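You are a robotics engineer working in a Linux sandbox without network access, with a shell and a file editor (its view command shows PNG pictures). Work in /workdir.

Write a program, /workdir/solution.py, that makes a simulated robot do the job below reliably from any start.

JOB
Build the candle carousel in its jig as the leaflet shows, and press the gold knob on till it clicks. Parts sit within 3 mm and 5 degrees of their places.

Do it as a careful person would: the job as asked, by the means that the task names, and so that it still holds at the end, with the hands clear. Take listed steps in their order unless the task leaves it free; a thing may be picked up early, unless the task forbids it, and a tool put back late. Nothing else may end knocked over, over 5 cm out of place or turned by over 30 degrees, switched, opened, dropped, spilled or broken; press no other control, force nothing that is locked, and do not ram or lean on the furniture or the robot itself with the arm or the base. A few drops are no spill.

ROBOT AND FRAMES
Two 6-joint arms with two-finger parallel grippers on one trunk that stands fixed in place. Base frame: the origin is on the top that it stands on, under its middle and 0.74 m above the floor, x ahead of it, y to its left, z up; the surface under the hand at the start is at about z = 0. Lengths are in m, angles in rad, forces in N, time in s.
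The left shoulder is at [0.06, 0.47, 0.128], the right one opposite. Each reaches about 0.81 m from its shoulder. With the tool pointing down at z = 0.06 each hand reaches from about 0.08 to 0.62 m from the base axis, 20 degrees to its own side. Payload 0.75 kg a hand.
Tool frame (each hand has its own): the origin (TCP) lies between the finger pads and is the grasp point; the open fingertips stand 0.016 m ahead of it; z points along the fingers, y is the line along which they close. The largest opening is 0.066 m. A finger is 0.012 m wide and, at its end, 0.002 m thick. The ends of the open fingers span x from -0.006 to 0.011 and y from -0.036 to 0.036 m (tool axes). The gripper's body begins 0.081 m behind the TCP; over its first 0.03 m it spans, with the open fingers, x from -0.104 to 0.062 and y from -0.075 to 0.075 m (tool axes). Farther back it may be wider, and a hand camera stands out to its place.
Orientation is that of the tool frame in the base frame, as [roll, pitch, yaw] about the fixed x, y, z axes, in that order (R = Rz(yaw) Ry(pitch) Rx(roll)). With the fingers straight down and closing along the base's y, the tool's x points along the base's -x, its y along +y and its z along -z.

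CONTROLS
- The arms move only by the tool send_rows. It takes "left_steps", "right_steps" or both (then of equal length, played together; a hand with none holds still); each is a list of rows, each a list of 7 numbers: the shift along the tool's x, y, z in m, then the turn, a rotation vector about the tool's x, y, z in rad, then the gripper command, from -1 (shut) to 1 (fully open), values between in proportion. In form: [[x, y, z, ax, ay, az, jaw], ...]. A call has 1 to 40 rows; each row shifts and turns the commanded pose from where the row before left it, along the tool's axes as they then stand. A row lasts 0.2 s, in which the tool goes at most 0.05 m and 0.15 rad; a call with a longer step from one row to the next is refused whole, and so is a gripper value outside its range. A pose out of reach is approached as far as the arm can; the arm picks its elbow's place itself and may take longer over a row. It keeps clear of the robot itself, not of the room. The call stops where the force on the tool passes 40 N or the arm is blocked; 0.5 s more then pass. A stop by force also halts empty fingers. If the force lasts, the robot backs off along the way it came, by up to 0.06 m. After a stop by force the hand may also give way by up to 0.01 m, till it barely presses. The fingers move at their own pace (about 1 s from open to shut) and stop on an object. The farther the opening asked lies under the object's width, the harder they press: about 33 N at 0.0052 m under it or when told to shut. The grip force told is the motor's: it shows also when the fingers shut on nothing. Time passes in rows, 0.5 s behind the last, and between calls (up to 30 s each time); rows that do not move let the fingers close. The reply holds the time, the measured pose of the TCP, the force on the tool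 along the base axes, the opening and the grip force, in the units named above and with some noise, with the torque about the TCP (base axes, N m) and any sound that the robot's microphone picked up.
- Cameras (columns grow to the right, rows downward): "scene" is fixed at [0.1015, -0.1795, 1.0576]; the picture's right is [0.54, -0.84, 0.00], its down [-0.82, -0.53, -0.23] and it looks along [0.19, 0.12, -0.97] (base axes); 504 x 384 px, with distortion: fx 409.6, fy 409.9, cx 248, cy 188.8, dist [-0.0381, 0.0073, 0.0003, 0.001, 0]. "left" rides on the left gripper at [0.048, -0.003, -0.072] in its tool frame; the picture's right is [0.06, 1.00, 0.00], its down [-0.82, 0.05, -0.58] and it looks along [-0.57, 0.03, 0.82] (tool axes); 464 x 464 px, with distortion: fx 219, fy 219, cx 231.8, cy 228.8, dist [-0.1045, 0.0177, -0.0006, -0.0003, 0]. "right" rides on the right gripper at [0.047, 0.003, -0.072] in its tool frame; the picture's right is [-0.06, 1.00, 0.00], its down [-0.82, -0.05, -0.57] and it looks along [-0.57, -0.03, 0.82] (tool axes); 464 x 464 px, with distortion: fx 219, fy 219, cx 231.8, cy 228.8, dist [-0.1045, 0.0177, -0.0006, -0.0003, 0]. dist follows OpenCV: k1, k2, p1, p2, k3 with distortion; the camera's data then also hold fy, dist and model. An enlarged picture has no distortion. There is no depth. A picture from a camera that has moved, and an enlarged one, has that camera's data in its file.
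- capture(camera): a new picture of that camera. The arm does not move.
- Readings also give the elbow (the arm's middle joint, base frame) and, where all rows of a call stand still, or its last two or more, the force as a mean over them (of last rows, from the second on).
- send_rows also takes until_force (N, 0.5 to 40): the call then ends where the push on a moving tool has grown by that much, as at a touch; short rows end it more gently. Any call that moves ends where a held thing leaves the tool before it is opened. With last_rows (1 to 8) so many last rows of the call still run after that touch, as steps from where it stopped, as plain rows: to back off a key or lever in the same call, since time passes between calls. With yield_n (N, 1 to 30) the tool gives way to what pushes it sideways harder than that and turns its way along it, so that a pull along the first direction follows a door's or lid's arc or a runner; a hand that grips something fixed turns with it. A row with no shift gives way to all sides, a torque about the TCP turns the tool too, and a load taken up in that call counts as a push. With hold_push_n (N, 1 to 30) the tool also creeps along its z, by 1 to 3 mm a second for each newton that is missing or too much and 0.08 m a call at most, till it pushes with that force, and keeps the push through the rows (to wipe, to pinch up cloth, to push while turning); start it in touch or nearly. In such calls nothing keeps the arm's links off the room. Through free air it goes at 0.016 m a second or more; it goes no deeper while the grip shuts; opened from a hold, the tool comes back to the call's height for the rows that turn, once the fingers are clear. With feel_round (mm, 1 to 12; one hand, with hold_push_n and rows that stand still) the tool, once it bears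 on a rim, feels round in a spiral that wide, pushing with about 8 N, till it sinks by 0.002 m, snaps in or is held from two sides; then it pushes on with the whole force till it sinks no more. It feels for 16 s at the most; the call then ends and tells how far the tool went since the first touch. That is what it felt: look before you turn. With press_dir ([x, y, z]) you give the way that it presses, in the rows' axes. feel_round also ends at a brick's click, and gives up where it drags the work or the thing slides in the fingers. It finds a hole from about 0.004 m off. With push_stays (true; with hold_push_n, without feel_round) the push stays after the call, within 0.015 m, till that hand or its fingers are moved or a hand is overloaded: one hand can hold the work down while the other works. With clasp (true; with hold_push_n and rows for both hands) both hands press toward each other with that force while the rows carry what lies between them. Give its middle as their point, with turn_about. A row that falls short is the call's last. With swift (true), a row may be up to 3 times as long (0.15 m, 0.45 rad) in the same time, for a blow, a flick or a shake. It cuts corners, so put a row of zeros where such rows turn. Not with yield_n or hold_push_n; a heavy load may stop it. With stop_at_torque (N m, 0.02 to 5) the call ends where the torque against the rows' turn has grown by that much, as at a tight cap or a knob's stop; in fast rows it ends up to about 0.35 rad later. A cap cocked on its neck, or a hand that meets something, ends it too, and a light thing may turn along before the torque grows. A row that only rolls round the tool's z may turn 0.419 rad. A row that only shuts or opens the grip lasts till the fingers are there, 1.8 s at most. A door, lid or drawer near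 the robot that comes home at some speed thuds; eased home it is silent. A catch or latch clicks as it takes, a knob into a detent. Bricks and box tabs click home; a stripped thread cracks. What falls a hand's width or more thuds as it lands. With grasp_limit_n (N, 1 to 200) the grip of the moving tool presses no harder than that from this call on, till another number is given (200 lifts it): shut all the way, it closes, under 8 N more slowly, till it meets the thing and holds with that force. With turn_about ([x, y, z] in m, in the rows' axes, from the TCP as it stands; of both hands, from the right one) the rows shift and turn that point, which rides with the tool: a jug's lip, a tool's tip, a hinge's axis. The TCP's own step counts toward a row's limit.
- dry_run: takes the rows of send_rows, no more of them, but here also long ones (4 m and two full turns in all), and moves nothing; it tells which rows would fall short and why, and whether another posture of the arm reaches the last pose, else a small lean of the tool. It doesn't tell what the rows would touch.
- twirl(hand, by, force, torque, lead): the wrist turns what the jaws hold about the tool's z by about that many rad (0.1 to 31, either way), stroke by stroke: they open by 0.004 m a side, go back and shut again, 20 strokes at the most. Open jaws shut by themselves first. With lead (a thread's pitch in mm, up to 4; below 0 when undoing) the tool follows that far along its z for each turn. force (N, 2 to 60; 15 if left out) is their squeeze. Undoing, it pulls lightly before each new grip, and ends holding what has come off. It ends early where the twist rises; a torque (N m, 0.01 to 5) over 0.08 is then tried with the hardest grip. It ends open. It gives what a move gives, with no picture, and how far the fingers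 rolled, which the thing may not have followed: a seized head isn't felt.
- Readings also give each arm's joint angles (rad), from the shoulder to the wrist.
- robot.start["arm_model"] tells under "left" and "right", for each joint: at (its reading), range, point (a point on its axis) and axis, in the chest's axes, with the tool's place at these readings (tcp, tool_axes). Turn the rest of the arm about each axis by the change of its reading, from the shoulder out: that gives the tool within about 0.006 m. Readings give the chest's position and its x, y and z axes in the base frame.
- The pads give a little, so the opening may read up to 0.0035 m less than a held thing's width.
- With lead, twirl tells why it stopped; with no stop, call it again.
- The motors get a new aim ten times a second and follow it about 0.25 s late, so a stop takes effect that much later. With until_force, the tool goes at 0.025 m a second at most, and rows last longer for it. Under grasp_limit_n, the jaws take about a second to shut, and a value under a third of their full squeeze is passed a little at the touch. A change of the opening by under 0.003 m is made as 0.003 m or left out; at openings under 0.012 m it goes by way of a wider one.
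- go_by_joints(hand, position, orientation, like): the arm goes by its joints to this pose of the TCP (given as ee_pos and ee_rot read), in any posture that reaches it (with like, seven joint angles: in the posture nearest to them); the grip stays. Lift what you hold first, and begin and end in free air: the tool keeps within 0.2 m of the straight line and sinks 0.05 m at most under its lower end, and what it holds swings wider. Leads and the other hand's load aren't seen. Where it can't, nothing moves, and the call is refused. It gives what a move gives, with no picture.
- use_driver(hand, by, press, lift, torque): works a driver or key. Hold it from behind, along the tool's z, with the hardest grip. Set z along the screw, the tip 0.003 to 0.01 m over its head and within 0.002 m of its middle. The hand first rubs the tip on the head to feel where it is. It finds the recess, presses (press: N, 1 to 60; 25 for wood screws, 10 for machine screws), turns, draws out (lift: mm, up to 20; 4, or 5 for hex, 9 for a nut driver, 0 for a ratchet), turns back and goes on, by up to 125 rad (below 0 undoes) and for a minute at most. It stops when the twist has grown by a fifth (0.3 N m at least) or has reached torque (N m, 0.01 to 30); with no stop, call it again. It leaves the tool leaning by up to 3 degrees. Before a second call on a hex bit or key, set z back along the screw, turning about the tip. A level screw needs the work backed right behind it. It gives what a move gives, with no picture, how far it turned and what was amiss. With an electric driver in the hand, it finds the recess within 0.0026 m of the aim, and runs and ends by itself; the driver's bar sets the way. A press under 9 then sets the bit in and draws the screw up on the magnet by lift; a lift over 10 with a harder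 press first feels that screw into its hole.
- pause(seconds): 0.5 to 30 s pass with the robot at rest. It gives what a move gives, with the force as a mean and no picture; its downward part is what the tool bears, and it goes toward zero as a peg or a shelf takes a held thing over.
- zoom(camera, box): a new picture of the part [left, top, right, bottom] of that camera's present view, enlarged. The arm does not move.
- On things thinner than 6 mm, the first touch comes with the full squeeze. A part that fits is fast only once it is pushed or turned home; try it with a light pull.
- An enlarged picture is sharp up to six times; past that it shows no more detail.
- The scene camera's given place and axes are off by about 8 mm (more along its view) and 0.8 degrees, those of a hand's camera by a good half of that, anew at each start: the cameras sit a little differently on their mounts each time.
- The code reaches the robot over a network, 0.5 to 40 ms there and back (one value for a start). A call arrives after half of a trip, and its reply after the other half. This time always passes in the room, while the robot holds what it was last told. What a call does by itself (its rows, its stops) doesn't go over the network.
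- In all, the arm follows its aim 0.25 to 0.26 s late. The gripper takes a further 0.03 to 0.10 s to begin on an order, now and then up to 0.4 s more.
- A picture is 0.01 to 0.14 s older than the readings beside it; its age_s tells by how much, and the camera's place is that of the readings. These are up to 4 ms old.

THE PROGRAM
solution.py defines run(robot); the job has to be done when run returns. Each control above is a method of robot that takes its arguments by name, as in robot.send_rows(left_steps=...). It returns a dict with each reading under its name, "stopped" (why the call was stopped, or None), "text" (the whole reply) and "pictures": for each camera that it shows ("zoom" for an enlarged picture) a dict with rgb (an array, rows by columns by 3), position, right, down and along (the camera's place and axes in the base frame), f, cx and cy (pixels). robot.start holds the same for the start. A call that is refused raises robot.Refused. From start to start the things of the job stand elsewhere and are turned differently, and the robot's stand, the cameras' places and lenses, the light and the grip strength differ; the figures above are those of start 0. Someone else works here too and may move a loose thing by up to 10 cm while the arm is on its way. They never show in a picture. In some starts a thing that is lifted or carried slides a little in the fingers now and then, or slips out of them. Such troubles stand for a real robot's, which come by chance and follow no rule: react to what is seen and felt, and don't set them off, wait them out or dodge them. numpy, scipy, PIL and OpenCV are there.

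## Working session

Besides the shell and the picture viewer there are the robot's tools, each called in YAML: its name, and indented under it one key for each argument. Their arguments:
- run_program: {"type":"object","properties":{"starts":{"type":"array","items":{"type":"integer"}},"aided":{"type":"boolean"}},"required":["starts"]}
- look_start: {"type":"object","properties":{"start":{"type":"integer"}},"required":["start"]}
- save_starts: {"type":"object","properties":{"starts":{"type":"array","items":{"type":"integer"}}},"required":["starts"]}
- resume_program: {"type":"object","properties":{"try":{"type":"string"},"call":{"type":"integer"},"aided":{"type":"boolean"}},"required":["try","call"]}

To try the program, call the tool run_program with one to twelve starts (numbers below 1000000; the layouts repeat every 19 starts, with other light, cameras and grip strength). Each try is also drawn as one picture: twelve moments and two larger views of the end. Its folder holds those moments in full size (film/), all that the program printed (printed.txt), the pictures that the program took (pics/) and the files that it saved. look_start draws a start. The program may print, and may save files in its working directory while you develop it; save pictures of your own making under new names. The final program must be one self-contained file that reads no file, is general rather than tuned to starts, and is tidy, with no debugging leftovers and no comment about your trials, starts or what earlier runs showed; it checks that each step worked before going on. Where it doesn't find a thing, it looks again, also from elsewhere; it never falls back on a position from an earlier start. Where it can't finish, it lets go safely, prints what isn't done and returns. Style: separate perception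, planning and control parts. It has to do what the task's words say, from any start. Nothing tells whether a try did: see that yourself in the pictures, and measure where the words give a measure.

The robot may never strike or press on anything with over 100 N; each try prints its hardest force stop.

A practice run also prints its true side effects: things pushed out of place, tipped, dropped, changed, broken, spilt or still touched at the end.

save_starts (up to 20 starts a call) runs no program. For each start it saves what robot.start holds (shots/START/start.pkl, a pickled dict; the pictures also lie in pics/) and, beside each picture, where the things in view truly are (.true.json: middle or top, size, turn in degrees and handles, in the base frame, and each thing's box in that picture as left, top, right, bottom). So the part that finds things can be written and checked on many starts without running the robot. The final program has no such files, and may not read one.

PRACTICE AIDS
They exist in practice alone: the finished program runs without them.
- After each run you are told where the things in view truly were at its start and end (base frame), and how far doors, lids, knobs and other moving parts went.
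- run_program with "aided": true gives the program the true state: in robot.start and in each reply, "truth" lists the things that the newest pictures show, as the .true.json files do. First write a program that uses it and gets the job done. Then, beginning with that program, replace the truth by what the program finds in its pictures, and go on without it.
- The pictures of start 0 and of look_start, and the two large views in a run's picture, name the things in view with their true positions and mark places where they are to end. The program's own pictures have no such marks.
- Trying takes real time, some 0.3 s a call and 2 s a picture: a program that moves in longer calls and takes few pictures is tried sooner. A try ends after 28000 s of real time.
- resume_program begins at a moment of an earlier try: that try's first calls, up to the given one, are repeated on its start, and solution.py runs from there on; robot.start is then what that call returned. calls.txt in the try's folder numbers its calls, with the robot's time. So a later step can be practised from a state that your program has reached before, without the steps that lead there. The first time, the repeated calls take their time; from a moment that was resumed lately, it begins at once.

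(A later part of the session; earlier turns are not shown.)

```bash
cd /workdir; cat src/a_head.py src/b_geom.py src/c_kit.py
```

```text
"""Builds the candle carousel in its jig with two arms.

Geometry    rigid transforms, solids and the shapes of the kit
Perception  fits those shapes to the edges in the camera pictures
Planning    arm kinematics, clearances, grasps and paths
Control     moves the soft arms and learns how they differ from their readings
Assembly    the steps of the leaflet, each one checked before the next
"""
import collections
import contextlib
import copy
import functools
import itertools

import cv2
import numpy as np
from scipy.linalg import block_diag
from scipy.spatial import ConvexHull
from scipy.spatial.transform import Rotation

MM = 1e-3
DEG = np.pi / 180
UP = np.array([0.0, 0.0, 1.0])
# ======================================================================================
# Geometry
# ======================================================================================

def frame(rot=None, pos=(0, 0, 0)):
    out = np.eye(4)
    if rot is not None:
        out[:3, :3] = rot
    out[:3, 3] = pos
    return out


def frames(rot, pos):
    """Many poses at once."""
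    out = np.zeros(np.broadcast_shapes(rot.shape[:-2], np.shape(pos)[:-1]) + (4, 4))
    out[..., :3, :3], out[..., :3, 3], out[..., 3, 3] = rot, pos, 1
    return out


def inverse(pose):
    return frame(pose[:3, :3].T, -pose[:3, :3].T @ pose[:3, 3])


def apply(pose, points):
    """Many points under one pose, or one point under many poses."""
    return np.asarray(points) @ np.swapaxes(pose[..., :3, :3], -1, -2) + pose[..., :3, 3]


def turn(vector):
    return Rotation.from_rotvec(vector).as_matrix()


def turn_vector(rot):
    return Rotation.from_matrix(rot).as_rotvec()


def about(axis, angle):
    """Rotation matrices about coordinate axis 0, 1 or 2, for one angle or an array."""
    angle = np.asarray(angle, float)
    out = np.zeros(angle.shape + (3, 3))
    i, j = (axis + 1) % 3, (axis + 2) % 3
    out[..., axis, axis] = 1
    out[..., i, i] = out[..., j, j] = np.cos(angle)
    out[..., j, i] = np.sin(angle)
    out[..., i, j] = -np.sin(angle)
    return out


def norm(vector):
    return np.linalg.norm(vector, axis=-1)


def unit(vector):
    return vector / np.maximum(norm(vector), 1e-12)[..., None]


def wrap(angle, period=2 * np.pi):
    return (angle + period / 2) % period - period / 2


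def standing(x, y, z=0.0, yaw=0.0):
    return frame(about(2, yaw), (x, y, z))


def shifted(pose, shift):
    return frame(pose[:3, :3], pose[:3, 3] + shift)


def nudged(pose, twist):
    """The pose shifted and turned about its own origin, both along the outer axes."""
    return frame(turn(twist[3:]) @ pose[:3, :3], pose[:3, 3] + twist[:3])


def twist_between(start, end):
    rot = end[..., :3, :3] @ np.swapaxes(start[..., :3, :3], -1, -2)
    return np.concatenate([end[..., :3, 3] - start[..., :3, 3], turn_vector(rot)], -1)


def yaw_of(pose):
    return np.arctan2(pose[1, 0], pose[0, 0])


def lean_of(pose):
    return np.arccos(np.clip(pose[2, 2], -1, 1))


def swing(start, end):
    """The smallest rotation that takes one unit vector to another."""
    axis = np.cross(start, end)
    return turn(unit(axis) * np.arctan2(norm(axis), start @ end))


# How each surface looks: log brightness, red against green, red and green against blue.
PAINTS = {"table": (0.0, 0.22, 0.42), "wood": (-0.1, 0.24, 0.55), "walnut": (-0.6, 0.33, 0.45),
          "green": (-0.7, -0.45, 0.0), "gold": (-0.3, 0.33, 1.5), "red": (-0.9, 1.2, 0.5),
          "white": (0.1, 0.05, 0.05), "black": (-1.7, 0.05, 0.05), "hole": (-2.0, -0.2, 0.1),
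          "steel": (-0.1, 0.03, 0.03), "hand": (-2.0, 0.1, 0.1)}
PAINT = {name: index for index, name in enumerate(PAINTS)}


class Lathe:
    """A solid of revolution about a vertical axis. The profile rows are radius and height
    in mm; they run outward along the underside, up, and inward over the top. A third entry
    names the paint from there on."""

    def __init__(self, profile, at=(0, 0), traced=True):
        self.at = np.array([at[0], at[1], 0.0]) * MM
        self.rz = np.array([row[:2] for row in profile], float) * MM
        names = itertools.accumulate((row[2:] for row in profile[:-1]), lambda old, new: new or old)
        self.paint = np.array([PAINT[name[0]] for name in names])
        self.step = np.diff(self.rz, axis=0)
        self.normal = unit(self.step[:, ::-1] * (1, -1))
        self.traced = traced

    def edges(self, eye, spacing):
        """Points and tangents along the outline and the creases, as seen from the eye."""
        eye = eye - self.at
        reach, bearing = np.hypot(eye[0], eye[1]), np.arctan2(eye[1], eye[0])
        rz, tangent_rz, angle, around = [], [], [], []
        for k, (step, (nr, nz)) in enumerate(zip(self.step, self.normal)):
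            r, z = self.rz[k]
            if abs(nr * r - nz * (eye[2] - z)) < abs(nr) * reach:
                side = np.arccos((nr * r - nz * (eye[2] - z)) / (nr * reach))
                count = int(norm(step) / spacing + 0.8)
                along = self.rz[k] + np.outer((np.arange(count) + 0.5) / max(count, 1), step)
                rz.append(np.vstack([along, along]))
                angle.append(np.repeat([side, -side], count))
                tangent_rz.append(np.tile(step, (2 * count, 1)))
                around.append(np.zeros(2 * count))
            r, z = self.rz[k + 1]
            if r < 0.4 * MM:
                continue
            pair = self.normal[k:k + 2]
            count = max(8, int(2 * np.pi * r / spacing))
            ring = (np.arange(count) + 0.5) * 2 * np.pi / count
            facing = np.outer(pair[:, 0], reach * np.cos(ring) - r) + pair[:, 1:] * (eye[2] - z) > 0
            sharp = len(pair) == 1 or pair[0] @ pair[1] < 0.6 or self.paint[k] != self.paint[k + 1]
            ring = ring[facing.any(0) if sharp else facing[0] != facing[1]]
            rz.append(np.tile((r, z), (len(ring), 1)))
            angle.append(ring)
            tangent_rz.append(np.zeros((len(ring), 2)))
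            around.append(np.ones(len(ring)))
        rz, tangent_rz, around = np.vstack(rz), np.vstack(tangent_rz), np.concatenate(around)
        angle = np.concatenate(angle) + bearing
        c, s = np.cos(angle), np.sin(angle)
        points = np.c_[rz[:, 0] * c, rz[:, 0] * s, rz[:, 1]] + self.at
        tangents = np.c_[tangent_rz[:, 0] * c - around * s, tangent_rz[:, 0] * s + around * c, tangent_rz[:, 1]]
        return points, unit(tangents)

    def cast(self, eye, rays):
        """Distance along each unit ray to the solid, and the paint and normal met there."""
        depth, paint, normal = np.full(len(rays), np.inf), np.zeros(len(rays), int), np.zeros_like(rays)
        eye = eye - self.at
        flat = np.maximum(norm(rays[:, :2]), 1e-9)
        near = np.abs(eye[0] * rays[:, 1] - eye[1] * rays[:, 0]) / flat < self.rz[:, 0].max() + 1e-5
        if near.any():
            d = rays[near]
            dz = np.where(np.abs(d[:, 2:]) < 1e-4, 1e-4, d[:, 2:])
            t0, dt = (self.rz[:-1, 1] - eye[2]) / dz, self.step[:, 1] / dz
            dd, de = flat[near, None] ** 2, d[:, :2] @ eye[:2, None]
            r0, dr = self.rz[:-1, 0], self.step[:, 0]
            a = dd * dt * dt - dr * dr
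            b = (dd * t0 + de) * dt - r0 * dr
            c = (dd * t0 + 2 * de) * t0 + eye[:2] @ eye[:2] - r0 * r0
            root = np.sqrt(np.maximum(b * b - a * c, 0))
            a = np.where(np.abs(a) < 1e-18, 1e-18, a)
            best = np.full(t0.shape, np.inf)
            for u in ((-b - root) / a, (-b + root) / a):
                t = t0 + u * dt
                best = np.where((root > 0) & (u >= 0) & (u <= 1) & (t > 0) & (t < best), t, best)
            piece = best.argmin(1)
            depth[near], paint[near] = best.min(1), self.paint[piece]
            outward = unit(eye[:2] + d[:, :2] * np.minimum(depth[near], 9)[:, None])
            normal[near] = np.c_[outward * self.normal[piece, :1], self.normal[piece, 1]]
        return depth, paint, normal


class Block:
    """The convex solid spanned by corners given in mm."""

    def __init__(self, corners, paint, traced=True):
        self.corners = np.array(corners, float) * MM
        hull = ConvexHull(self.corners)
        alike = hull.equations[:, :3] @ hull.equations[:, :3].T > 0.9999
        self.planes = hull.equations[np.unique(alike.argmax(1))]
        self.paint, self.traced = PAINT[paint], traced
        self.ribs = []
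        for i, (face, others) in enumerate(zip(hull.simplices, hull.neighbors)):
            for k, j in enumerate(others):
                if i < j and not alike[i, j]:
                    self.ribs.append((*self.corners[np.delete(face, k)], hull.equations[[i, j]]))

    def edges(self, eye, spacing):
        points, tangents = [np.zeros((0, 3))], [np.zeros((0, 3))]
        for start, end, planes in self.ribs:
            facing = planes[:, :3] @ eye + planes[:, 3] > 0
            if facing[0] != facing[1] or (facing[0] and planes[0, :3] @ planes[1, :3] < 0.6):
                count = int(norm(end - start) / spacing + 0.5)
                points.append(start + np.outer((np.arange(count) + 0.5) / max(count, 1), end - start))
                tangents.append(np.tile(unit(end - start), (count, 1)))
        return np.vstack(points), np.vstack(tangents)

    def cast(self, eye, rays):
        slope = rays @ self.planes[:, :3].T
        t = -(self.planes[:, :3] @ eye + self.planes[:, 3]) / np.where(np.abs(slope) < 1e-12, 1e-12, slope)
        entries = np.where(slope < 0, t, -np.inf)
        enter, leave = entries.max(1), np.where(slope >= 0, t, np.inf).min(1)
        depth = np.where((enter < leave) & (enter > 0), enter, np.inf)
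        return depth, np.full(len(rays), self.paint), self.planes[entries.argmax(1), :3]


def box(x, y, z, paint, traced=True):
    return Block(list(itertools.product(x, y, z)), paint, traced)


def spot(at, radius, height, paint):
    """A round mark on a level face: a hole or the head of a screw."""
    return Lathe([(radius, height, paint), (radius, height + 0.02), (0, height + 0.02)], at)


def wedge(near, far, paint, traced=True):
    """The solid between two level rectangles, each given as its x range, y range and height."""
    return Block([(x, y, z) for xs, ys, z in (near, far) for x in xs for y in ys], paint, traced)


class Bulk:
    """The room a thing takes up, as six-sided blocks and as balls (x, y, z, radius). The edges
    of the blocks are among the balls, with no radius."""

    def __init__(self, blocks=(), balls=(), pitch=0.03):
        points = [np.linspace(a, b, int(norm(b - a) / pitch) + 2) for block in blocks for a, b, _ in block.ribs]
        points = np.unique(np.vstack(points + [np.zeros((0, 3))]).round(6), axis=0)
        self.balls = np.vstack([np.pad(points, ((0, 0), (0, 1))), np.reshape(balls, (-1, 4))])
        self.planes = np.array([block.planes for block in blocks]).reshape(-1, 6, 4)

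    @staticmethod
    def of(pieces):
        """The union of (bulk, pose) pairs."""
        out = Bulk()
        for bulk, pose in pieces:
            out.balls = np.vstack([out.balls, np.c_[apply(pose, bulk.balls[:, :3]), bulk.balls[:, 3]]])
            out.planes = np.vstack([out.planes, bulk.planes @ inverse(pose)])
        return out


def rod(radius, foot, top):
    """Balls that fill an upright cylinder given in mm."""
    inset = min(0.6 * radius, (top - foot) / 2)
    heights = np.linspace(foot + inset, top - inset, int((top - foot) / max(radius, 5)) + 1)
    return [np.array([0, 0, z, radius]) * MM for z in heights]


def post(radius, foot, top):
    return [box((-radius, radius), (-radius, radius), (foot, top), "wood")]


def disc(radius, foot, top):
    """Four blocks that make up an octagon."""
    corners = box((-radius, radius), (-0.414 * radius, 0.414 * radius), (foot, top), "wood").corners / MM
    return [Block(corners @ about(2, k * 45 * DEG), "wood") for k in range(4)]
# ======================================================================================
# Geometry: the kit and the hands (mm)
# ======================================================================================

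BASE_TOP, WASHER_TOP, PIN_TOP = 22.0, 26.0, 44.0
CUP_PLACES, CUP_FLOOR, CUP_RIM = list(itertools.product((-62, 62), repeat=2)), 23.0, 36.0
PILLAR_PLACES, PILLAR_FOOT, PILLAR_HEAD, PILLAR_TOP = [(0, -70), (0, 70)], 13.0, 138.0, 150.0
RING_PLACES = [(31 * np.cos(a), 31 * np.sin(a)) for a in np.arange(3) * 120 * DEG]
DISC_TOP, RING_RIM, SHAFT_TOP, SPINDLE_TOP = 8.0, 14.0, 141.0, 177.0
HUB_TOP = 26.0


class Kind:
    """A sort of thing.

    solids, bulk, load   its look, and the room it takes up standing and carried
    count                how many of them the kit has
    marks                for each of its paints, points in it (or heights on its axis) to look for
    period               the turn after which it looks the same; 0 if it is round
    levels, lying        how high its foot may stand, and how it leans when it has fallen over
    heights, tilts       where the pads' middle grips it and how the tool leans, both best first
    widths               its least and greatest width between the fingers
    feet                 the points along its x that meet its seat
    """

    def __init__(self, name, solids, bulk, load=None, count=1, marks=(), period=0,
                 levels=(0,), lying=0, heights=(), tilts=(), widths=(0, 0), feet=(0,)):
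        self.name, self.solids, self.bulk, self.load, self.count = name, solids, bulk, load or bulk, count
        self.marks = np.array([at if np.ndim(at) else (0, 0, at) for paint in marks for at in marks[paint]]) * MM
        self.paints = [PAINT[paint] for paint in marks for _ in marks[paint]]
        self.period = period * DEG
        self.levels, self.lying = np.array(levels) * MM, lying * DEG
        self.heights, self.tilts = np.array(heights) * MM, np.array(tilts) * DEG
        self.least_width, self.width = np.array(widths) * MM
        self.feet = np.outer(feet, (MM, 0, 0))
        self.height = (self.load.balls[:, 2] + self.load.balls[:, 3]).max()
        self.centre = self.height / 2 * UP
        self.radius = norm(self.load.balls[:, :2]).max()
        self.size = 1.1 * np.hypot(self.radius, self.height / 2)

    def tipped(self, lean):
        """Its pose when it leans toward x with its lowest point at no height."""
        return frame(about(1, lean), -(self.load.balls[:, :3] @ about(1, lean)[2]).min() * UP)


BASE = Kind(
    "base",
    [box((-85, 85), (-85, 85), (4.4, BASE_TOP - 0.5), "green"),
     Lathe([(11.1, BASE_TOP, "gold"), (11.1, WASHER_TOP), (3.85, WASHER_TOP), (3.85, 42.6), (2.3, PIN_TOP), (0, PIN_TOP)]),
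     *[Lathe([(16, BASE_TOP, "gold"), (16, CUP_FLOOR), (10.5, CUP_FLOOR), (10.5, CUP_RIM), (7.75, CUP_RIM),
              (7.75, CUP_FLOOR), (0, CUP_FLOOR)], at) for at in CUP_PLACES],
     *[spot(at, 5.25, BASE_TOP - 0.4, "hole") for at in PILLAR_PLACES],
     box((-97, 97), (-97, 97), (0, 4), "walnut", traced=False),
     *[box(*sides, (4, 12), "walnut", traced=False)
       for across in ((86, 97), (-97, -86)) for sides in ((across, (-30, 30)), ((-30, 30), across))]],
    Bulk([box((-85, 85), (-85, 85), (0, BASE_TOP), "green"), box((-97, 97), (-97, 97), (0, 12), "walnut")],
         [np.array([x, y, 27, 12]) * MM for x, y in CUP_PLACES] + rod(4, BASE_TOP, PIN_TOP), pitch=0.06))

TURNTABLE = Kind(
    "turntable",
    [Lathe([(0, 0, "wood"), (47, 0), (47, DISC_TOP), (9, DISC_TOP), (9, 22), (4, 28), (4, SHAFT_TOP),
            (2.25, SHAFT_TOP, "gold"), (2.25, 175.5), (0.8, SPINDLE_TOP), (0, SPINDLE_TOP)]),
     *[Lathe([(13, DISC_TOP, "wood"), (14.5, DISC_TOP), (14.5, RING_RIM), (11.35, RING_RIM), (11.35, DISC_TOP),
              (10, DISC_TOP)], at) for at in RING_PLACES]],
    Bulk(disc(47, 0, RING_RIM), rod(9, 8, 28) + rod(4, 28, SHAFT_TOP) + rod(2.6, SHAFT_TOP, SPINDLE_TOP), pitch=0.1),
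    Bulk(disc(47, 0, RING_RIM) + post(4, RING_RIM, SPINDLE_TOP)),
    marks={"wood": (20, 50, 85, 120), "gold": (148, 158, 168)}, period=120, lying=105,
    heights=(118,), tilts=(45, 55, 35, 62), widths=(8, 8))

SNOWMAN = Kind(
    "snowman",
    [Lathe([(0, 0, "white"), (11, 0), (11, 9.4), (12.85, 14.9), (12.7, 19.9), (11.25, 23.3), (8.9, 27, "red"), (10.1, 27),
            (10.1, 31), (9.1, 31, "white"), (10, 35.5), (9.1, 39), (7.3, 42, "black"), (10.5, 42), (10.5, 44),
            (7.15, 44), (7.15, 55), (6.2, 56), (0, 56)])],
    Bulk([], rod(12.9, 0, 27) + rod(10.5, 27, 44) + rod(7.5, 44, 56)),
    Bulk(post(11.5, 0, 44) + post(7, 44, 56)),
    count=3, marks={"white": (10, 20, 35), "black": (47, 53)}, lying=95,
    heights=(35, 43), tilts=(45, 38, 52, 30, 20), widths=(18, 21))

CANDLE = Kind(
    "candle",
    [Lathe([(0, 0, "red"), (6.7, 0), (7.5, 1), (7.5, 58), (3, 66), (0, 66)])],
    Bulk([], rod(7.5, 0, 58) + rod(3, 58, 66)), Bulk(post(7, 0, 66)),
    count=4, marks={"red": (6, 24, 36, 48, 60)}, levels=(4,), lying=90,
    heights=(38, 48), tilts=(35, 42, 28, 20, 50, 13), widths=(15, 15))

PILLAR = Kind(
    "pillar",
    [Lathe([(0, 0, "wood"), (4.4, 0), (5, 0.6), (5, PILLAR_FOOT), (11, PILLAR_FOOT), (11, 23.8), (8.2, 28.8),
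            (11.1, 40.1), (7.6, 52.1), (8.8, 77.9), (9.05, 86.8), (8.95, 112.8), (7, 120.7), (11, 127),
            (11, PILLAR_HEAD), (4, PILLAR_HEAD), (4, 148.8), (2.8, PILLAR_TOP), (0, PILLAR_TOP)])],
    Bulk([], rod(11.4, PILLAR_FOOT, PILLAR_HEAD) + rod(4.2, PILLAR_HEAD, PILLAR_TOP)),
    Bulk(post(4.5, 0, PILLAR_FOOT) + post(10.5, PILLAR_FOOT, PILLAR_HEAD) + post(4, PILLAR_HEAD, PILLAR_TOP)),
    count=2, marks={"wood": (20, 40, 60, 80, 100, 120, 135)}, levels=(6,), lying=90,
    heights=(106, 133), tilts=(42, 50, 35, 57, 28), widths=(18, 22))

BAR = Kind(
    "bar",
    [box((-86, 86), (-13, 13), (0, 12), "green"), *[spot((x, 0), 4.4, 12, "hole") for x in (-70, 0, 70)]],
    Bulk([box((-86, 86), (-13, 13), (0, 12), "green")]),
    marks={"green": list(itertools.product((-81, -35, 35, 81), (-8, 8), (9,)))}, period=180, levels=(0, 10),
    heights=(12,), tilts=(30, 37, 23, 15, 5), widths=(26, 26), feet=(-70, 0, 70))

FAN = Kind(
    "fan",
    [Lathe([(0, 0, "red"), (15.9, 0), (15.9, 24.9), (14.8, HUB_TOP), (2.6, HUB_TOP, "hole"), (0, HUB_TOP)])],
    Bulk(disc(80, 2, 15) + post(12, 0, HUB_TOP - 4)), Bulk(disc(80, 2, 15) + post(14, 0, HUB_TOP)),
    marks={"red": [*itertools.product((-9, 9), (-9, 9), (22,)), 14]},
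    heights=(25.5,), tilts=(35, 42, 27, 18, 8), widths=(32, 32))
BLADES = [Lathe([(17, 5, "wood"), (75, 5), (75, 12), (17, 12), (17, 5)], traced=False)]

KNOB = Kind(
    "knob",
    [Lathe([(0, 0, "gold"), (10, 0), (10, 11.2), (4.7, 17), (7.8, 21.2), (7.8, 24.6), (6.6, 27.2), (1, 36), (0, 36)])],
    Bulk([], rod(10.5, 0, 14) + rod(8, 14, 36)), Bulk(post(9.5, 0, 36)),
    marks={"gold": (4, 11, 23)}, lying=95,
    heights=(12,), tilts=(35, 42, 27, 18, 8), widths=(20, 20))

KIT = [BAR, TURNTABLE, FAN, PILLAR, SNOWMAN, CANDLE, KNOB]    # the larger parts first

# The stretch of a rack around one of the parts that stand in it, and what there is of it whichever way it runs.
RACK = Kind("rack", [box((-33, 33), (-17, 17), (0, 20), "walnut")], Bulk([box((-33, 33), (-18, 18), (0, 21), "walnut")]))
COLLAR = [Lathe([(0, 0, "walnut"), (17, 0), (17, 20), (0, 20)], traced=False)]

LEAFLET = Kind(
    "leaflet",
    [Block([(x + d, y, z) for x, z in ((-96, 0), (80, 262)) for y in (-210, 210) for d in (0, 2)], "white")],
    Bulk([wedge(((-97, 97), (-210, 210), 0), ((78, 97), (-210, 210), 265), "white")]),
    marks={"white": [(-96 + 0.672 * z, y, z) for z in (6, 60, 130) for y in (-203, -100, 0, 100, 203)]}, period=20)

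# Kept clear till it is known where the leaflet stands.
FAR_END = Kind("far end", [], Bulk([box((620, 900), (-900, 900), (0, 280), "white")], pitch=9))

PAD = np.array([3.0, 0.0, 8.0]) * MM    # the middle of the pads in the tool frame
PALM = [box((-27, 27), (-76, 76), (-100, -70), "hand", False), box((27, 62), (-14, 14), (-96, -70), "hand", False),
        box((-118, -37), (-25, 25), (-138, -94), "hand", False), box((-37, 20), (-34, 34), (-220, -100), "hand", False)]
FOREARM_BLOCK = box((-30, 325), (-33, 33), (-28, 28), "hand", False)
FOREARM_BULK = Bulk([FOREARM_BLOCK], pitch=0.06)
TURRET = Bulk([box((-85, 85), (-85, 85), (-128, 45), "hand"), *disc(102, -128, -124)], pitch=0.09)
SIDE_BOUND, FAR_BOUND = 575, 770    # walls may stand right beyond the arms' feet and the leaflet
BOUNDS = Bulk([box((-900, 1500), side * np.array([SIDE_BOUND, 1500]), (-100, 1500), "white") for side in (1, -1)]
              + [box((FAR_BOUND, 1500), (-1500, 1500), (-100, 1500), "white")], pitch=9)
POLE = Bulk([box((-55, 55), (-55, 55), (0, 40), "hand"), box((-28, 28), (-28, 28), (0, 800), "hand")], pitch=0.04)


@functools.cache
def fingers(opening):
    """The solids of both fingers for an opening in mm."""
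    solids = []
    for side in (1, -1):
        tip, middle, root = (((x0, x1), side * (opening / 2 + np.array([y0, y1])), z) for x0, x1, y0, y1, z in
                             ((-1.2, 8.8, -0.13, 1.53, 15.3), (-10.9, 14, 2.6, 14.1, -12), (-27, 27, 5, 29, -52)))
        solids += [wedge(tip, middle, "hand"), wedge(middle, root, "hand", False),
                   box(root[0], root[1], (-70, -52), "hand", False)]
    return solids


@functools.cache
def hand_bulk(opening):
    return Bulk(fingers(opening) + PALM, pitch=0.045)
```

```bash
cd /workdir; cat src/d_vision.py
```

```text
# ======================================================================================
# Perception: fitting shapes to pictures
# ======================================================================================

TABLE = ((0.02, 0.72), (-0.58, 0.58))    # the part of the table that the arms work over
SEEN, SURE, WELL_SEEN = 0.35, 0.45, 0.62    # levels of a fitted part's support
SHADE = 0.35    # weight of brightness against colour
LOOKS = np.array(list(PAINTS.values())) * (SHADE, 1, 1)


class Body:
    """Solids with a pose. A fit leaves how many of its edge points should show, its support
    (the share of them that the pictures bear out) and its spread (the covariance of its pose)."""

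    def __init__(self, solids, pose):
        self.solids, self.pose = solids, pose
        self.showing, self.support, self.spread = 0.0, 0.0, None


class Part(Body):
    def __init__(self, kind, pose, seat=None):
        super().__init__(kind.solids, pose)
        self.kind, self.seat = kind, seat

    def point(self, height):
        return apply(self.pose, height * UP)

    @property
    def middle(self):
        return apply(self.pose, self.kind.centre)

    @property
    def marks(self):
        return apply(self.pose, self.kind.marks)

    @property
    def heights(self):
        """Of its lowest and its highest point."""
        return np.sort(apply(self.pose, self.kind.load.balls[:, :3])[:, 2])[[0, -1]]

    @property
    def upright(self):
        return lean_of(self.pose) < 4 * DEG

    @property
    def credit(self):
        """Its support, less something if it has fallen over, which is the less likely."""
        return self.support - 0.1 * (lean_of(self.pose) > 10 * DEG)

    def overlaps(self, other):
        return (norm(self.marks[:, None] - other.marks).min() < 11 * MM
                or norm(self.middle - other.middle) < 0.6 * min(self.kind.radius, other.kind.radius))

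    def aligned(self, other):
        """Its pose; a round part's is turned about its axis to be most like the other pose."""
        if self.kind is BAR:
            return self.pose
        return frame(swing(other[:3, 2], self.pose[:3, 2]) @ other[:3, :3], self.pose[:3, 3])


def doubt(shift, turning):
    """Six standard deviations of a pose, from mm and degrees."""
    return np.r_[np.broadcast_to(shift, 3) * MM, np.broadcast_to(turning, 3) * DEG]


def firmness(doubts, axes=np.eye(3)):
    """The inverse covariance of a pose whose doubts hold along the given axes."""
    axes = np.kron(np.eye(2), axes)
    return doubts if doubts.ndim == 2 else axes @ np.diag(doubts ** -2.0) @ axes.T


def resting_doubt(part):
    """How a loose part's pose may be off. Racks and the bar's rest lift and tip their parts,
    and what has fallen may lean on anything."""
    if part.kind is BAR or not part.upright or part.pose[2, 3] > part.kind.levels.max() + 3 * MM:
        return doubt((12, 12, 4), (5, 5, 8))
    if part.kind in (CANDLE, PILLAR):
        return doubt((12, 12, 2), 1.5)
    return doubt((12, 12, 1), (0.4, 0.4, 8))


class View:
    """One picture. Its lens is a body, which several views from one place can share; the
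    riders are bodies that hide things in this view alone."""

    def __init__(self, picture, lens, riders=()):
        self.lens, self.riders = lens, list(riders)
        self.rgb = np.asarray(picture["rgb"], np.float32)
        self.size = np.array(self.rgb.shape[1::-1])
        self.focal = np.array([picture["f"], picture.get("fy", picture["f"])], float)
        self.centre = np.array([picture["cx"], picture["cy"]], float)
        self.dist = np.asarray(picture.get("dist", np.zeros(5)), float)

    def project(self, points):
        """Pixels and depths of points of the room."""
        local = apply(inverse(self.lens.pose), points)
        depth = local[..., 2]
        xy = np.clip(local[..., :2] / np.maximum(depth, 1e-4)[..., None], -2, 2)
        return self.distort(xy) * self.focal + self.centre, depth

    def distort(self, xy):
        k1, k2, p1, p2, _ = self.dist
        x, y = xy[..., 0], xy[..., 1]
        r2 = x * x + y * y
        gain = 1 + k1 * r2 + k2 * r2 * r2
        return np.stack([x * gain + 2 * p1 * x * y + p2 * (r2 + 2 * x * x),
                         y * gain + 2 * p2 * x * y + p1 * (r2 + 2 * y * y)], -1)

    def rays(self, pixels):
        seen = (np.asarray(pixels, float) - self.centre) / self.focal
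        xy = seen.copy()
        for _ in range(8 if self.dist.any() else 0):
            xy += seen - self.distort(xy)
        return unit(np.concatenate([xy, np.ones_like(xy[..., :1])], -1)) @ self.lens.pose[:3, :3].T

    @property
    def eye(self):
        return self.lens.pose[:3, 3]

    def on_level(self, pixels, height):
        """Where the pixels' rays meet a level plane."""
        rays = self.rays(pixels)
        return self.eye + rays * ((height - self.eye[2]) / np.minimum(rays[..., 2:], -1e-3))

    def inside(self, pixels, margin=0):
        return ((pixels >= margin) & (pixels <= self.size - 1 - margin)).all(-1)

    @functools.lru_cache(24)
    def looks(self, blur):
        """The picture in the terms of LOOKS, in which exposure and colour cast only add a constant."""
        log = np.log(cv2.GaussianBlur(self.rgb, (0, 0), blur) + 8)
        r, g, b = log[..., 0], log[..., 1], log[..., 2]
        return np.dstack([SHADE * (r + g) / 2, r - g, (r + g) / 2 - b]).astype(np.float32)

    @functools.lru_cache(10)
    def slopes(self, blur):
        """How the looks change from pixel to pixel, rightward and downward; with a border of zeros."""
        slopes = [cv2.Sobel(self.looks(blur), cv2.CV_32F, dx, 1 - dx, scale=1 / 8) for dx in (1, 0)]
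        return np.pad(np.dstack(slopes), ((1, 1), (1, 1), (0, 0)))


def sample(image, pixels):
    pixels = pixels.astype(np.float32)
    return cv2.remap(image, pixels[..., 0], pixels[..., 1], cv2.INTER_LINEAR, borderMode=cv2.BORDER_REPLICATE)


def cast(bodies, eye, rays):
    """Depth, paint, shade and body index of what each ray meets first; the table if nothing.
    The light comes from above, so a face is the darker the less it looks up."""
    depth = np.where(rays[:, 2] < 0, (eye[2] + 2 * MM) / np.maximum(-rays[:, 2], 1e-6), np.inf)
    paint, shade, owner = np.zeros(len(rays), int), np.zeros(len(rays)), np.full(len(rays), -1)
    for index, body in enumerate(bodies):
        local_eye, local_rays = apply(inverse(body.pose), eye), rays @ body.pose[:3, :3]
        for solid in body.solids:
            d, p, normal = solid.cast(local_eye, local_rays)
            nearer = d < depth
            depth[nearer], paint[nearer], owner[nearer] = d[nearer], p[nearer], index
            shade[nearer] = 0.5 * (normal[nearer] @ body.pose[2, :3] - 1)
    return depth, paint, shade, owner


class Trace:
    """The visible edges of one body in one view, and the change of colour expected across them."""

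    def __init__(self, view, body, scene, pitch=5.0):
        self.view, self.body = view, body
        eye = apply(inverse(body.pose), view.eye)
        spacing = pitch * max(norm(eye), 0.08) / view.focal[0]
        pieces = [solid.edges(eye, spacing) for solid in body.solids if solid.traced]
        self.points, self.tangents = (np.vstack(part) for part in zip(*pieces))
        self.update()
        self.keep(view.inside(self.pixels, 3) & (self.depth > 0.02))
        scene = [other for other in scene if other is not body] + [body] + view.riders
        offset = apply(body.pose, self.points) - view.eye
        self.keep(cast(scene, view.eye, unit(offset))[0] > norm(offset) - 0.3 * MM)
        count = len(self.points)
        sides = np.vstack([self.pixels + side * self.normals for side in (-2.0, -0.5, 0.5, 2.0)])
        paint, shade, owner = (part.reshape(4, count) for part in cast(scene, view.eye, view.rays(sides))[1:])
        looks = LOOKS[paint] + shade[..., None] * (SHADE, 0, 0)
        change = looks[3] - looks[0]
        self.plain = norm(change) < 0.1
        self.faint = self.plain | (norm(change[:, 1:]) < 0.17) & (norm(change) < 0.3)
        self.change = unit(np.where(self.faint[:, None], change * (1, 0, 0), change))
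        self.outside = (owner[0] == scene.index(body)) - 1.0 * (owner[3] == scene.index(body))
        clean = (norm(looks[0] - looks[1]) < 0.12) & (norm(looks[2] - looks[3]) < 0.12)
        self.keep(clean & (owner == scene.index(body)).any(0) & (looks[[0, 3], :, 0].max(0) > -1.5 * SHADE))

    def keep(self, chosen):
        for name, value in vars(self).items():
            if isinstance(value, np.ndarray):
                setattr(self, name, value[chosen])

    def update(self):
        points = apply(self.body.pose, self.points)
        self.pixels, self.depth = self.view.project(points)
        along = self.view.project(points + 1e-4 * self.tangents @ self.body.pose[:3, :3].T)[0] - self.pixels
        self.normals = unit(along)[:, ::-1] * (1, -1)

    def worth(self):
        return np.where(self.plain, 0.2, np.where(self.faint, 0.6, 1.0))

    def response(self, slope):
        """How strongly slopes of the looks (edge, place, 3) agree with the expected change."""
        return np.where(self.plain[:, None], np.abs(slope[..., 0]), np.einsum("nsc,nc->ns", slope, self.change))

    def search(self, reach):
        """Finds each edge in the picture within reach pixels along its normal."""
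        self.update()
        coarse = 2 if reach > 9 else 1
        steps = np.arange(-reach - coarse, reach + 1.01 * coarse, 0.5 * coarse)
        line = self.pixels[:, None] + steps[:, None] * self.normals[:, None]
        along = 1.2 * coarse * (self.normals[:, ::-1] * (1, -1))[:, None]
        looks = sum(sample(self.view.looks(0.8 * coarse), line + side * along) for side in (-1, 0, 1)) / 3
        strength = self.response(looks[:, 3:-1] - looks[:, 1:-3])
        steps = steps[2:-2]
        peak = (strength >= np.roll(strength, 1, 1)) & (strength >= np.roll(strength, -1, 1))
        peak[:, [0, -1]] = False
        liking = np.where(peak, np.maximum(strength, 0) * np.exp(-(steps / reach) ** 2), 0)
        best = liking.argmax(1)
        rows = np.arange(len(best))
        strength = strength[rows, best] * (liking[rows, best] > 0)
        self.found = self.pixels + steps[best, None] * self.normals
        self.found += self.centre_on_edge()[:, None] * self.normals
        self.weight = np.clip(strength / np.where(self.faint, 0.02, 0.05) - 0.3, 0, 1) * self.view.inside(self.found, 2)
        self.weight *= self.worth() / np.where(self.faint, coarse ** 2, 1)

    def centre_on_edge(self):
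        """The offset from the found places to where the colour is halfway across the edge."""
        steps = np.arange(-2.5, 2.51, 0.5)
        line = self.found[:, None] + steps[:, None] * self.normals[:, None]
        along = 1.2 * (self.normals[:, ::-1] * (1, -1))[:, None]
        colour = sum(sample(self.view.rgb, line + side * along) for side in (-1, 0, 1))
        across = unit(colour[:, -3] - colour[:, 2])
        rise = np.maximum(np.einsum("nsc,nc->ns", np.diff(colour, axis=1), across), 0) ** 2
        middles = steps[1:] - 0.25
        rise *= np.exp(-(middles / 2.2) ** 4)
        return rise @ middles / (rise.sum(1) + 1e-6)

    def misses(self):
        """Distance in pixels from each edge to where it was found, and its slope per metre."""
        points = apply(self.body.pose, self.points)
        pixels = self.view.project(points)[0]
        slopes = [((self.view.project(points + 1e-5 * axis)[0] - pixels) * self.normals).sum(1) for axis in np.eye(3)]
        return ((self.found - pixels) * self.normals).sum(1), np.stack(slopes, 1) / 1e-5, points

    def met(self):
        """Which edges were found where they are expected."""
        return np.abs(self.misses()[0]) < np.clip(0.35 * MM / self.depth * self.view.focal[0], 1.3, 1.8)

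    def lopsidedness(self):
        """By how much more the outline was met on one side than on the other, as is the way with a chance likeness."""
        met = self.weight * self.met()
        return norm((met - met.sum() / self.worth().sum() * self.worth()) * self.outside @ self.normals)

    def agreement(self, shifts, blur):
        """For each shift in pixels, the share of the edges that the picture bears out."""
        index = np.clip(np.rint(self.pixels[:, None] + shifts).astype(int) + 1, 0, self.view.size + 1)
        slopes = self.view.slopes(blur)[index[..., 1], index[..., 0]] * np.float32(blur + 0.6)
        nx, ny = self.normals.T[:, :, None, None].astype(np.float32)
        across = self.response(slopes[..., :3] * nx + slopes[..., 3:] * ny)
        along = np.abs(self.response(slopes[..., 3:] * nx - slopes[..., :3] * ny))
        floor = np.where(self.faint, 0.008, 0.03)[:, None]
        merit = np.clip((across - along) / (np.abs(across) + along + floor), -0.3, 1)
        return self.worth() @ merit / max(self.worth().sum(), 1)


def slide(view, body, scene, reach):
    """The shift in pixels, up to reach, at which the body's edges fit best, and how well."""
    trace = Trace(view, body, scene, pitch=7.0)
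    if len(trace.points) < 8:
        return np.zeros(2), 0.0
    trace.keep(np.linspace(0, len(trace.points) - 1, min(len(trace.points), 160)).astype(int))
    best, step = np.zeros(2), max(1.0, reach / 14)
    while True:
        span = np.arange(-np.ceil(reach / step), np.ceil(reach / step) + 0.1) * step
        shifts = best + np.stack(np.meshgrid(span, span), -1).reshape(-1, 2)
        score = trace.agreement(shifts, max(1.0, round(step * 0.7)))
        best = shifts[score.argmax()]
        if step <= 1:
            return best, score.max()
        reach, step = 1.5 * step, max(1.0, step / 3)


def likelihoods(views, part, poses, scene, blur, most=240):
    """For poses near the part's own: the share of its edges that the views would bear out."""
    total, worth = np.zeros(len(poses)), 3.0
    for view in views:
        trace = Trace(view, part, scene)
        if len(trace.points):
            trace.keep(np.linspace(0, len(trace.points) - 1, min(len(trace.points), most)).astype(int))
            points = np.einsum("mij,nj->nmi", poses[:, :3, :3], trace.points) + poses[:, :3, 3]
            total += trace.agreement(view.project(points)[0] - trace.pixels[:, None], blur) * trace.worth().sum()
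            worth += trace.worth().sum()
    return total / worth


def fit(views, scene, doubts, reaches, anchors=(), expected=None):
    """Moves the bodies and lenses that have doubts, from where they are expected, till their
    edges and those of the anchors lie on the edges in the pictures."""
    slot = {body: slice(6 * i, 6 * i + 6) for i, body in enumerate(doubts)}
    expected = {body: (expected or {}).get(body, body.pose) for body in doubts}
    shown = [body for body in [*doubts, *anchors] if body.solids]
    for reach in reaches:
        traces = [Trace(view, body, scene) for view in views for body in shown]
        traces = [trace for trace in traces if len(trace.points)]
        for trace in traces:
            trace.search(reach)
        for scale in (reach / 1.5, reach / 2.5, max(reach / 4, 0.6)):
            stiffness = block_diag(*map(firmness, doubts.values()))
            pull = stiffness @ np.concatenate([twist_between(body.pose, expected[body]) for body in doubts])
            for trace in traces:
                miss, slope, points = trace.misses()
                weight = trace.weight / (1 + (miss / scale) ** 2) ** 2 / np.clip(scale, 0.7, 3) ** 2
                rows = np.zeros((len(miss), len(pull)))
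                for body, sign in ((trace.body, 1), (trace.view.lens, -1)):
                    if body in doubts:
                        rows[:, slot[body]] = sign * np.c_[slope, np.cross(points - body.pose[:3, 3], slope)]
                stiffness += rows.T @ (rows * weight[:, None])
                pull += rows.T @ (miss * weight)
            spread = np.linalg.inv(stiffness)
            for body in doubts:
                body.pose = nudged(body.pose, (spread @ pull)[slot[body]])
                body.spread = spread[slot[body], slot[body]]
    for body in [*doubts, *anchors]:
        own = [trace for trace in traces if body in (trace.body, trace.view.lens)]
        body.showing = sum(trace.worth().sum() for trace in own)
        body.support = sum(trace.weight @ trace.met() for trace in own) / (body.showing + 3)
    return traces


def best_fit(part, starts, doubts, fitting):
    """Runs a fit of the bodies that have doubts once for each of the part's starting poses,
    and keeps the result in which the part has the most support."""
    before, results = {body: body.pose for body in doubts}, []
    for start in starts:
        for body, pose in before.items():
            body.pose = pose
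        part.pose = start
        fitting()
        results.append({body: vars(body).copy() for body in doubts})
    for body, state in max(results, key=lambda result: result[part]["support"]).items():
        vars(body).update(state)


def peaks(kind, poses, scores, apart):
    """The numbers of the poses that score best, best first, no two closer than given."""
    outline = np.array([(0, 0, 0), (0, 0, kind.height), *kind.feet[::2] * 0.5])
    points = np.einsum("mij,nj->mni", poses[:, :3, :3], outline) + poses[:, None, :3, 3]
    left = np.argsort(-scores)
    while len(left):
        yield left[0]
        left = left[norm(points[left] - points[left[0]]).max(1) > apart]


def table_grid(pitch, height=0.0):
    x, y = np.meshgrid(np.arange(*TABLE[0], pitch), np.arange(*TABLE[1], pitch))
    return np.dstack([x, y, np.full(x.shape, height)])


def on_table(view, height, pitch):
    """A grid of places over the table, what the view shows there, and where it shows anything."""
    places = table_grid(pitch, height)
    pixels, depth = view.project(places)
    return places, sample(view.looks(0.8), pixels), view.inside(pixels) & (depth > 0.05)


def green_patch(view):
    """The middle of the largest green patch that is broad enough for the base; or None."""
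    places, looks, seen = on_table(view, BASE_TOP * MM, 3 * MM)
    green = (seen & (looks[..., 1] < -0.1) & (looks[..., 0] > SHADE * 3.3)).astype(np.uint8)
    for operation, size in ((cv2.MORPH_CLOSE, 9), (cv2.MORPH_OPEN, 19)):
        green = cv2.morphologyEx(green, operation, cv2.getStructuringElement(cv2.MORPH_ELLIPSE, (size, size)))
    count, labels, stats, _ = cv2.connectedComponentsWithStats(green)
    if count < 2:
        return None
    return places[labels == 1 + stats[1:, cv2.CC_STAT_AREA].argmax()].mean(0) * (1, 1, 0)


def best_place(view, kind, poses, scene, reach):
    """Of the given poses, each slid over the table by up to reach metres, the one whose edges
    fit the view best; with its score."""
    found = []
    for pose in poses:
        middle = apply(pose, kind.centre)
        pixel, depth = view.project(middle)
        shift, score = slide(view, Part(kind, pose), scene, reach / max(depth, 0.05) * view.focal[0])
        found.append((shifted(pose, view.on_level(pixel + shift, middle[2]) - middle), score))
    return max(found, key=lambda pair: pair[1])


def fit_base(view, middle):
    """The base that stands near the middle, up to quarter turns. The view's lens, which may be far off, is fitted to it."""
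    base = Part(BASE, best_place(view, BASE, [standing(*middle, yaw) for yaw in np.arange(0, 90, 9) * DEG], [], 0.04)[0])
    fit([view], [base], {view.lens: doubt(20, 4)}, (14, 10, 6, 4, 3, 2), [base])
    return base
```

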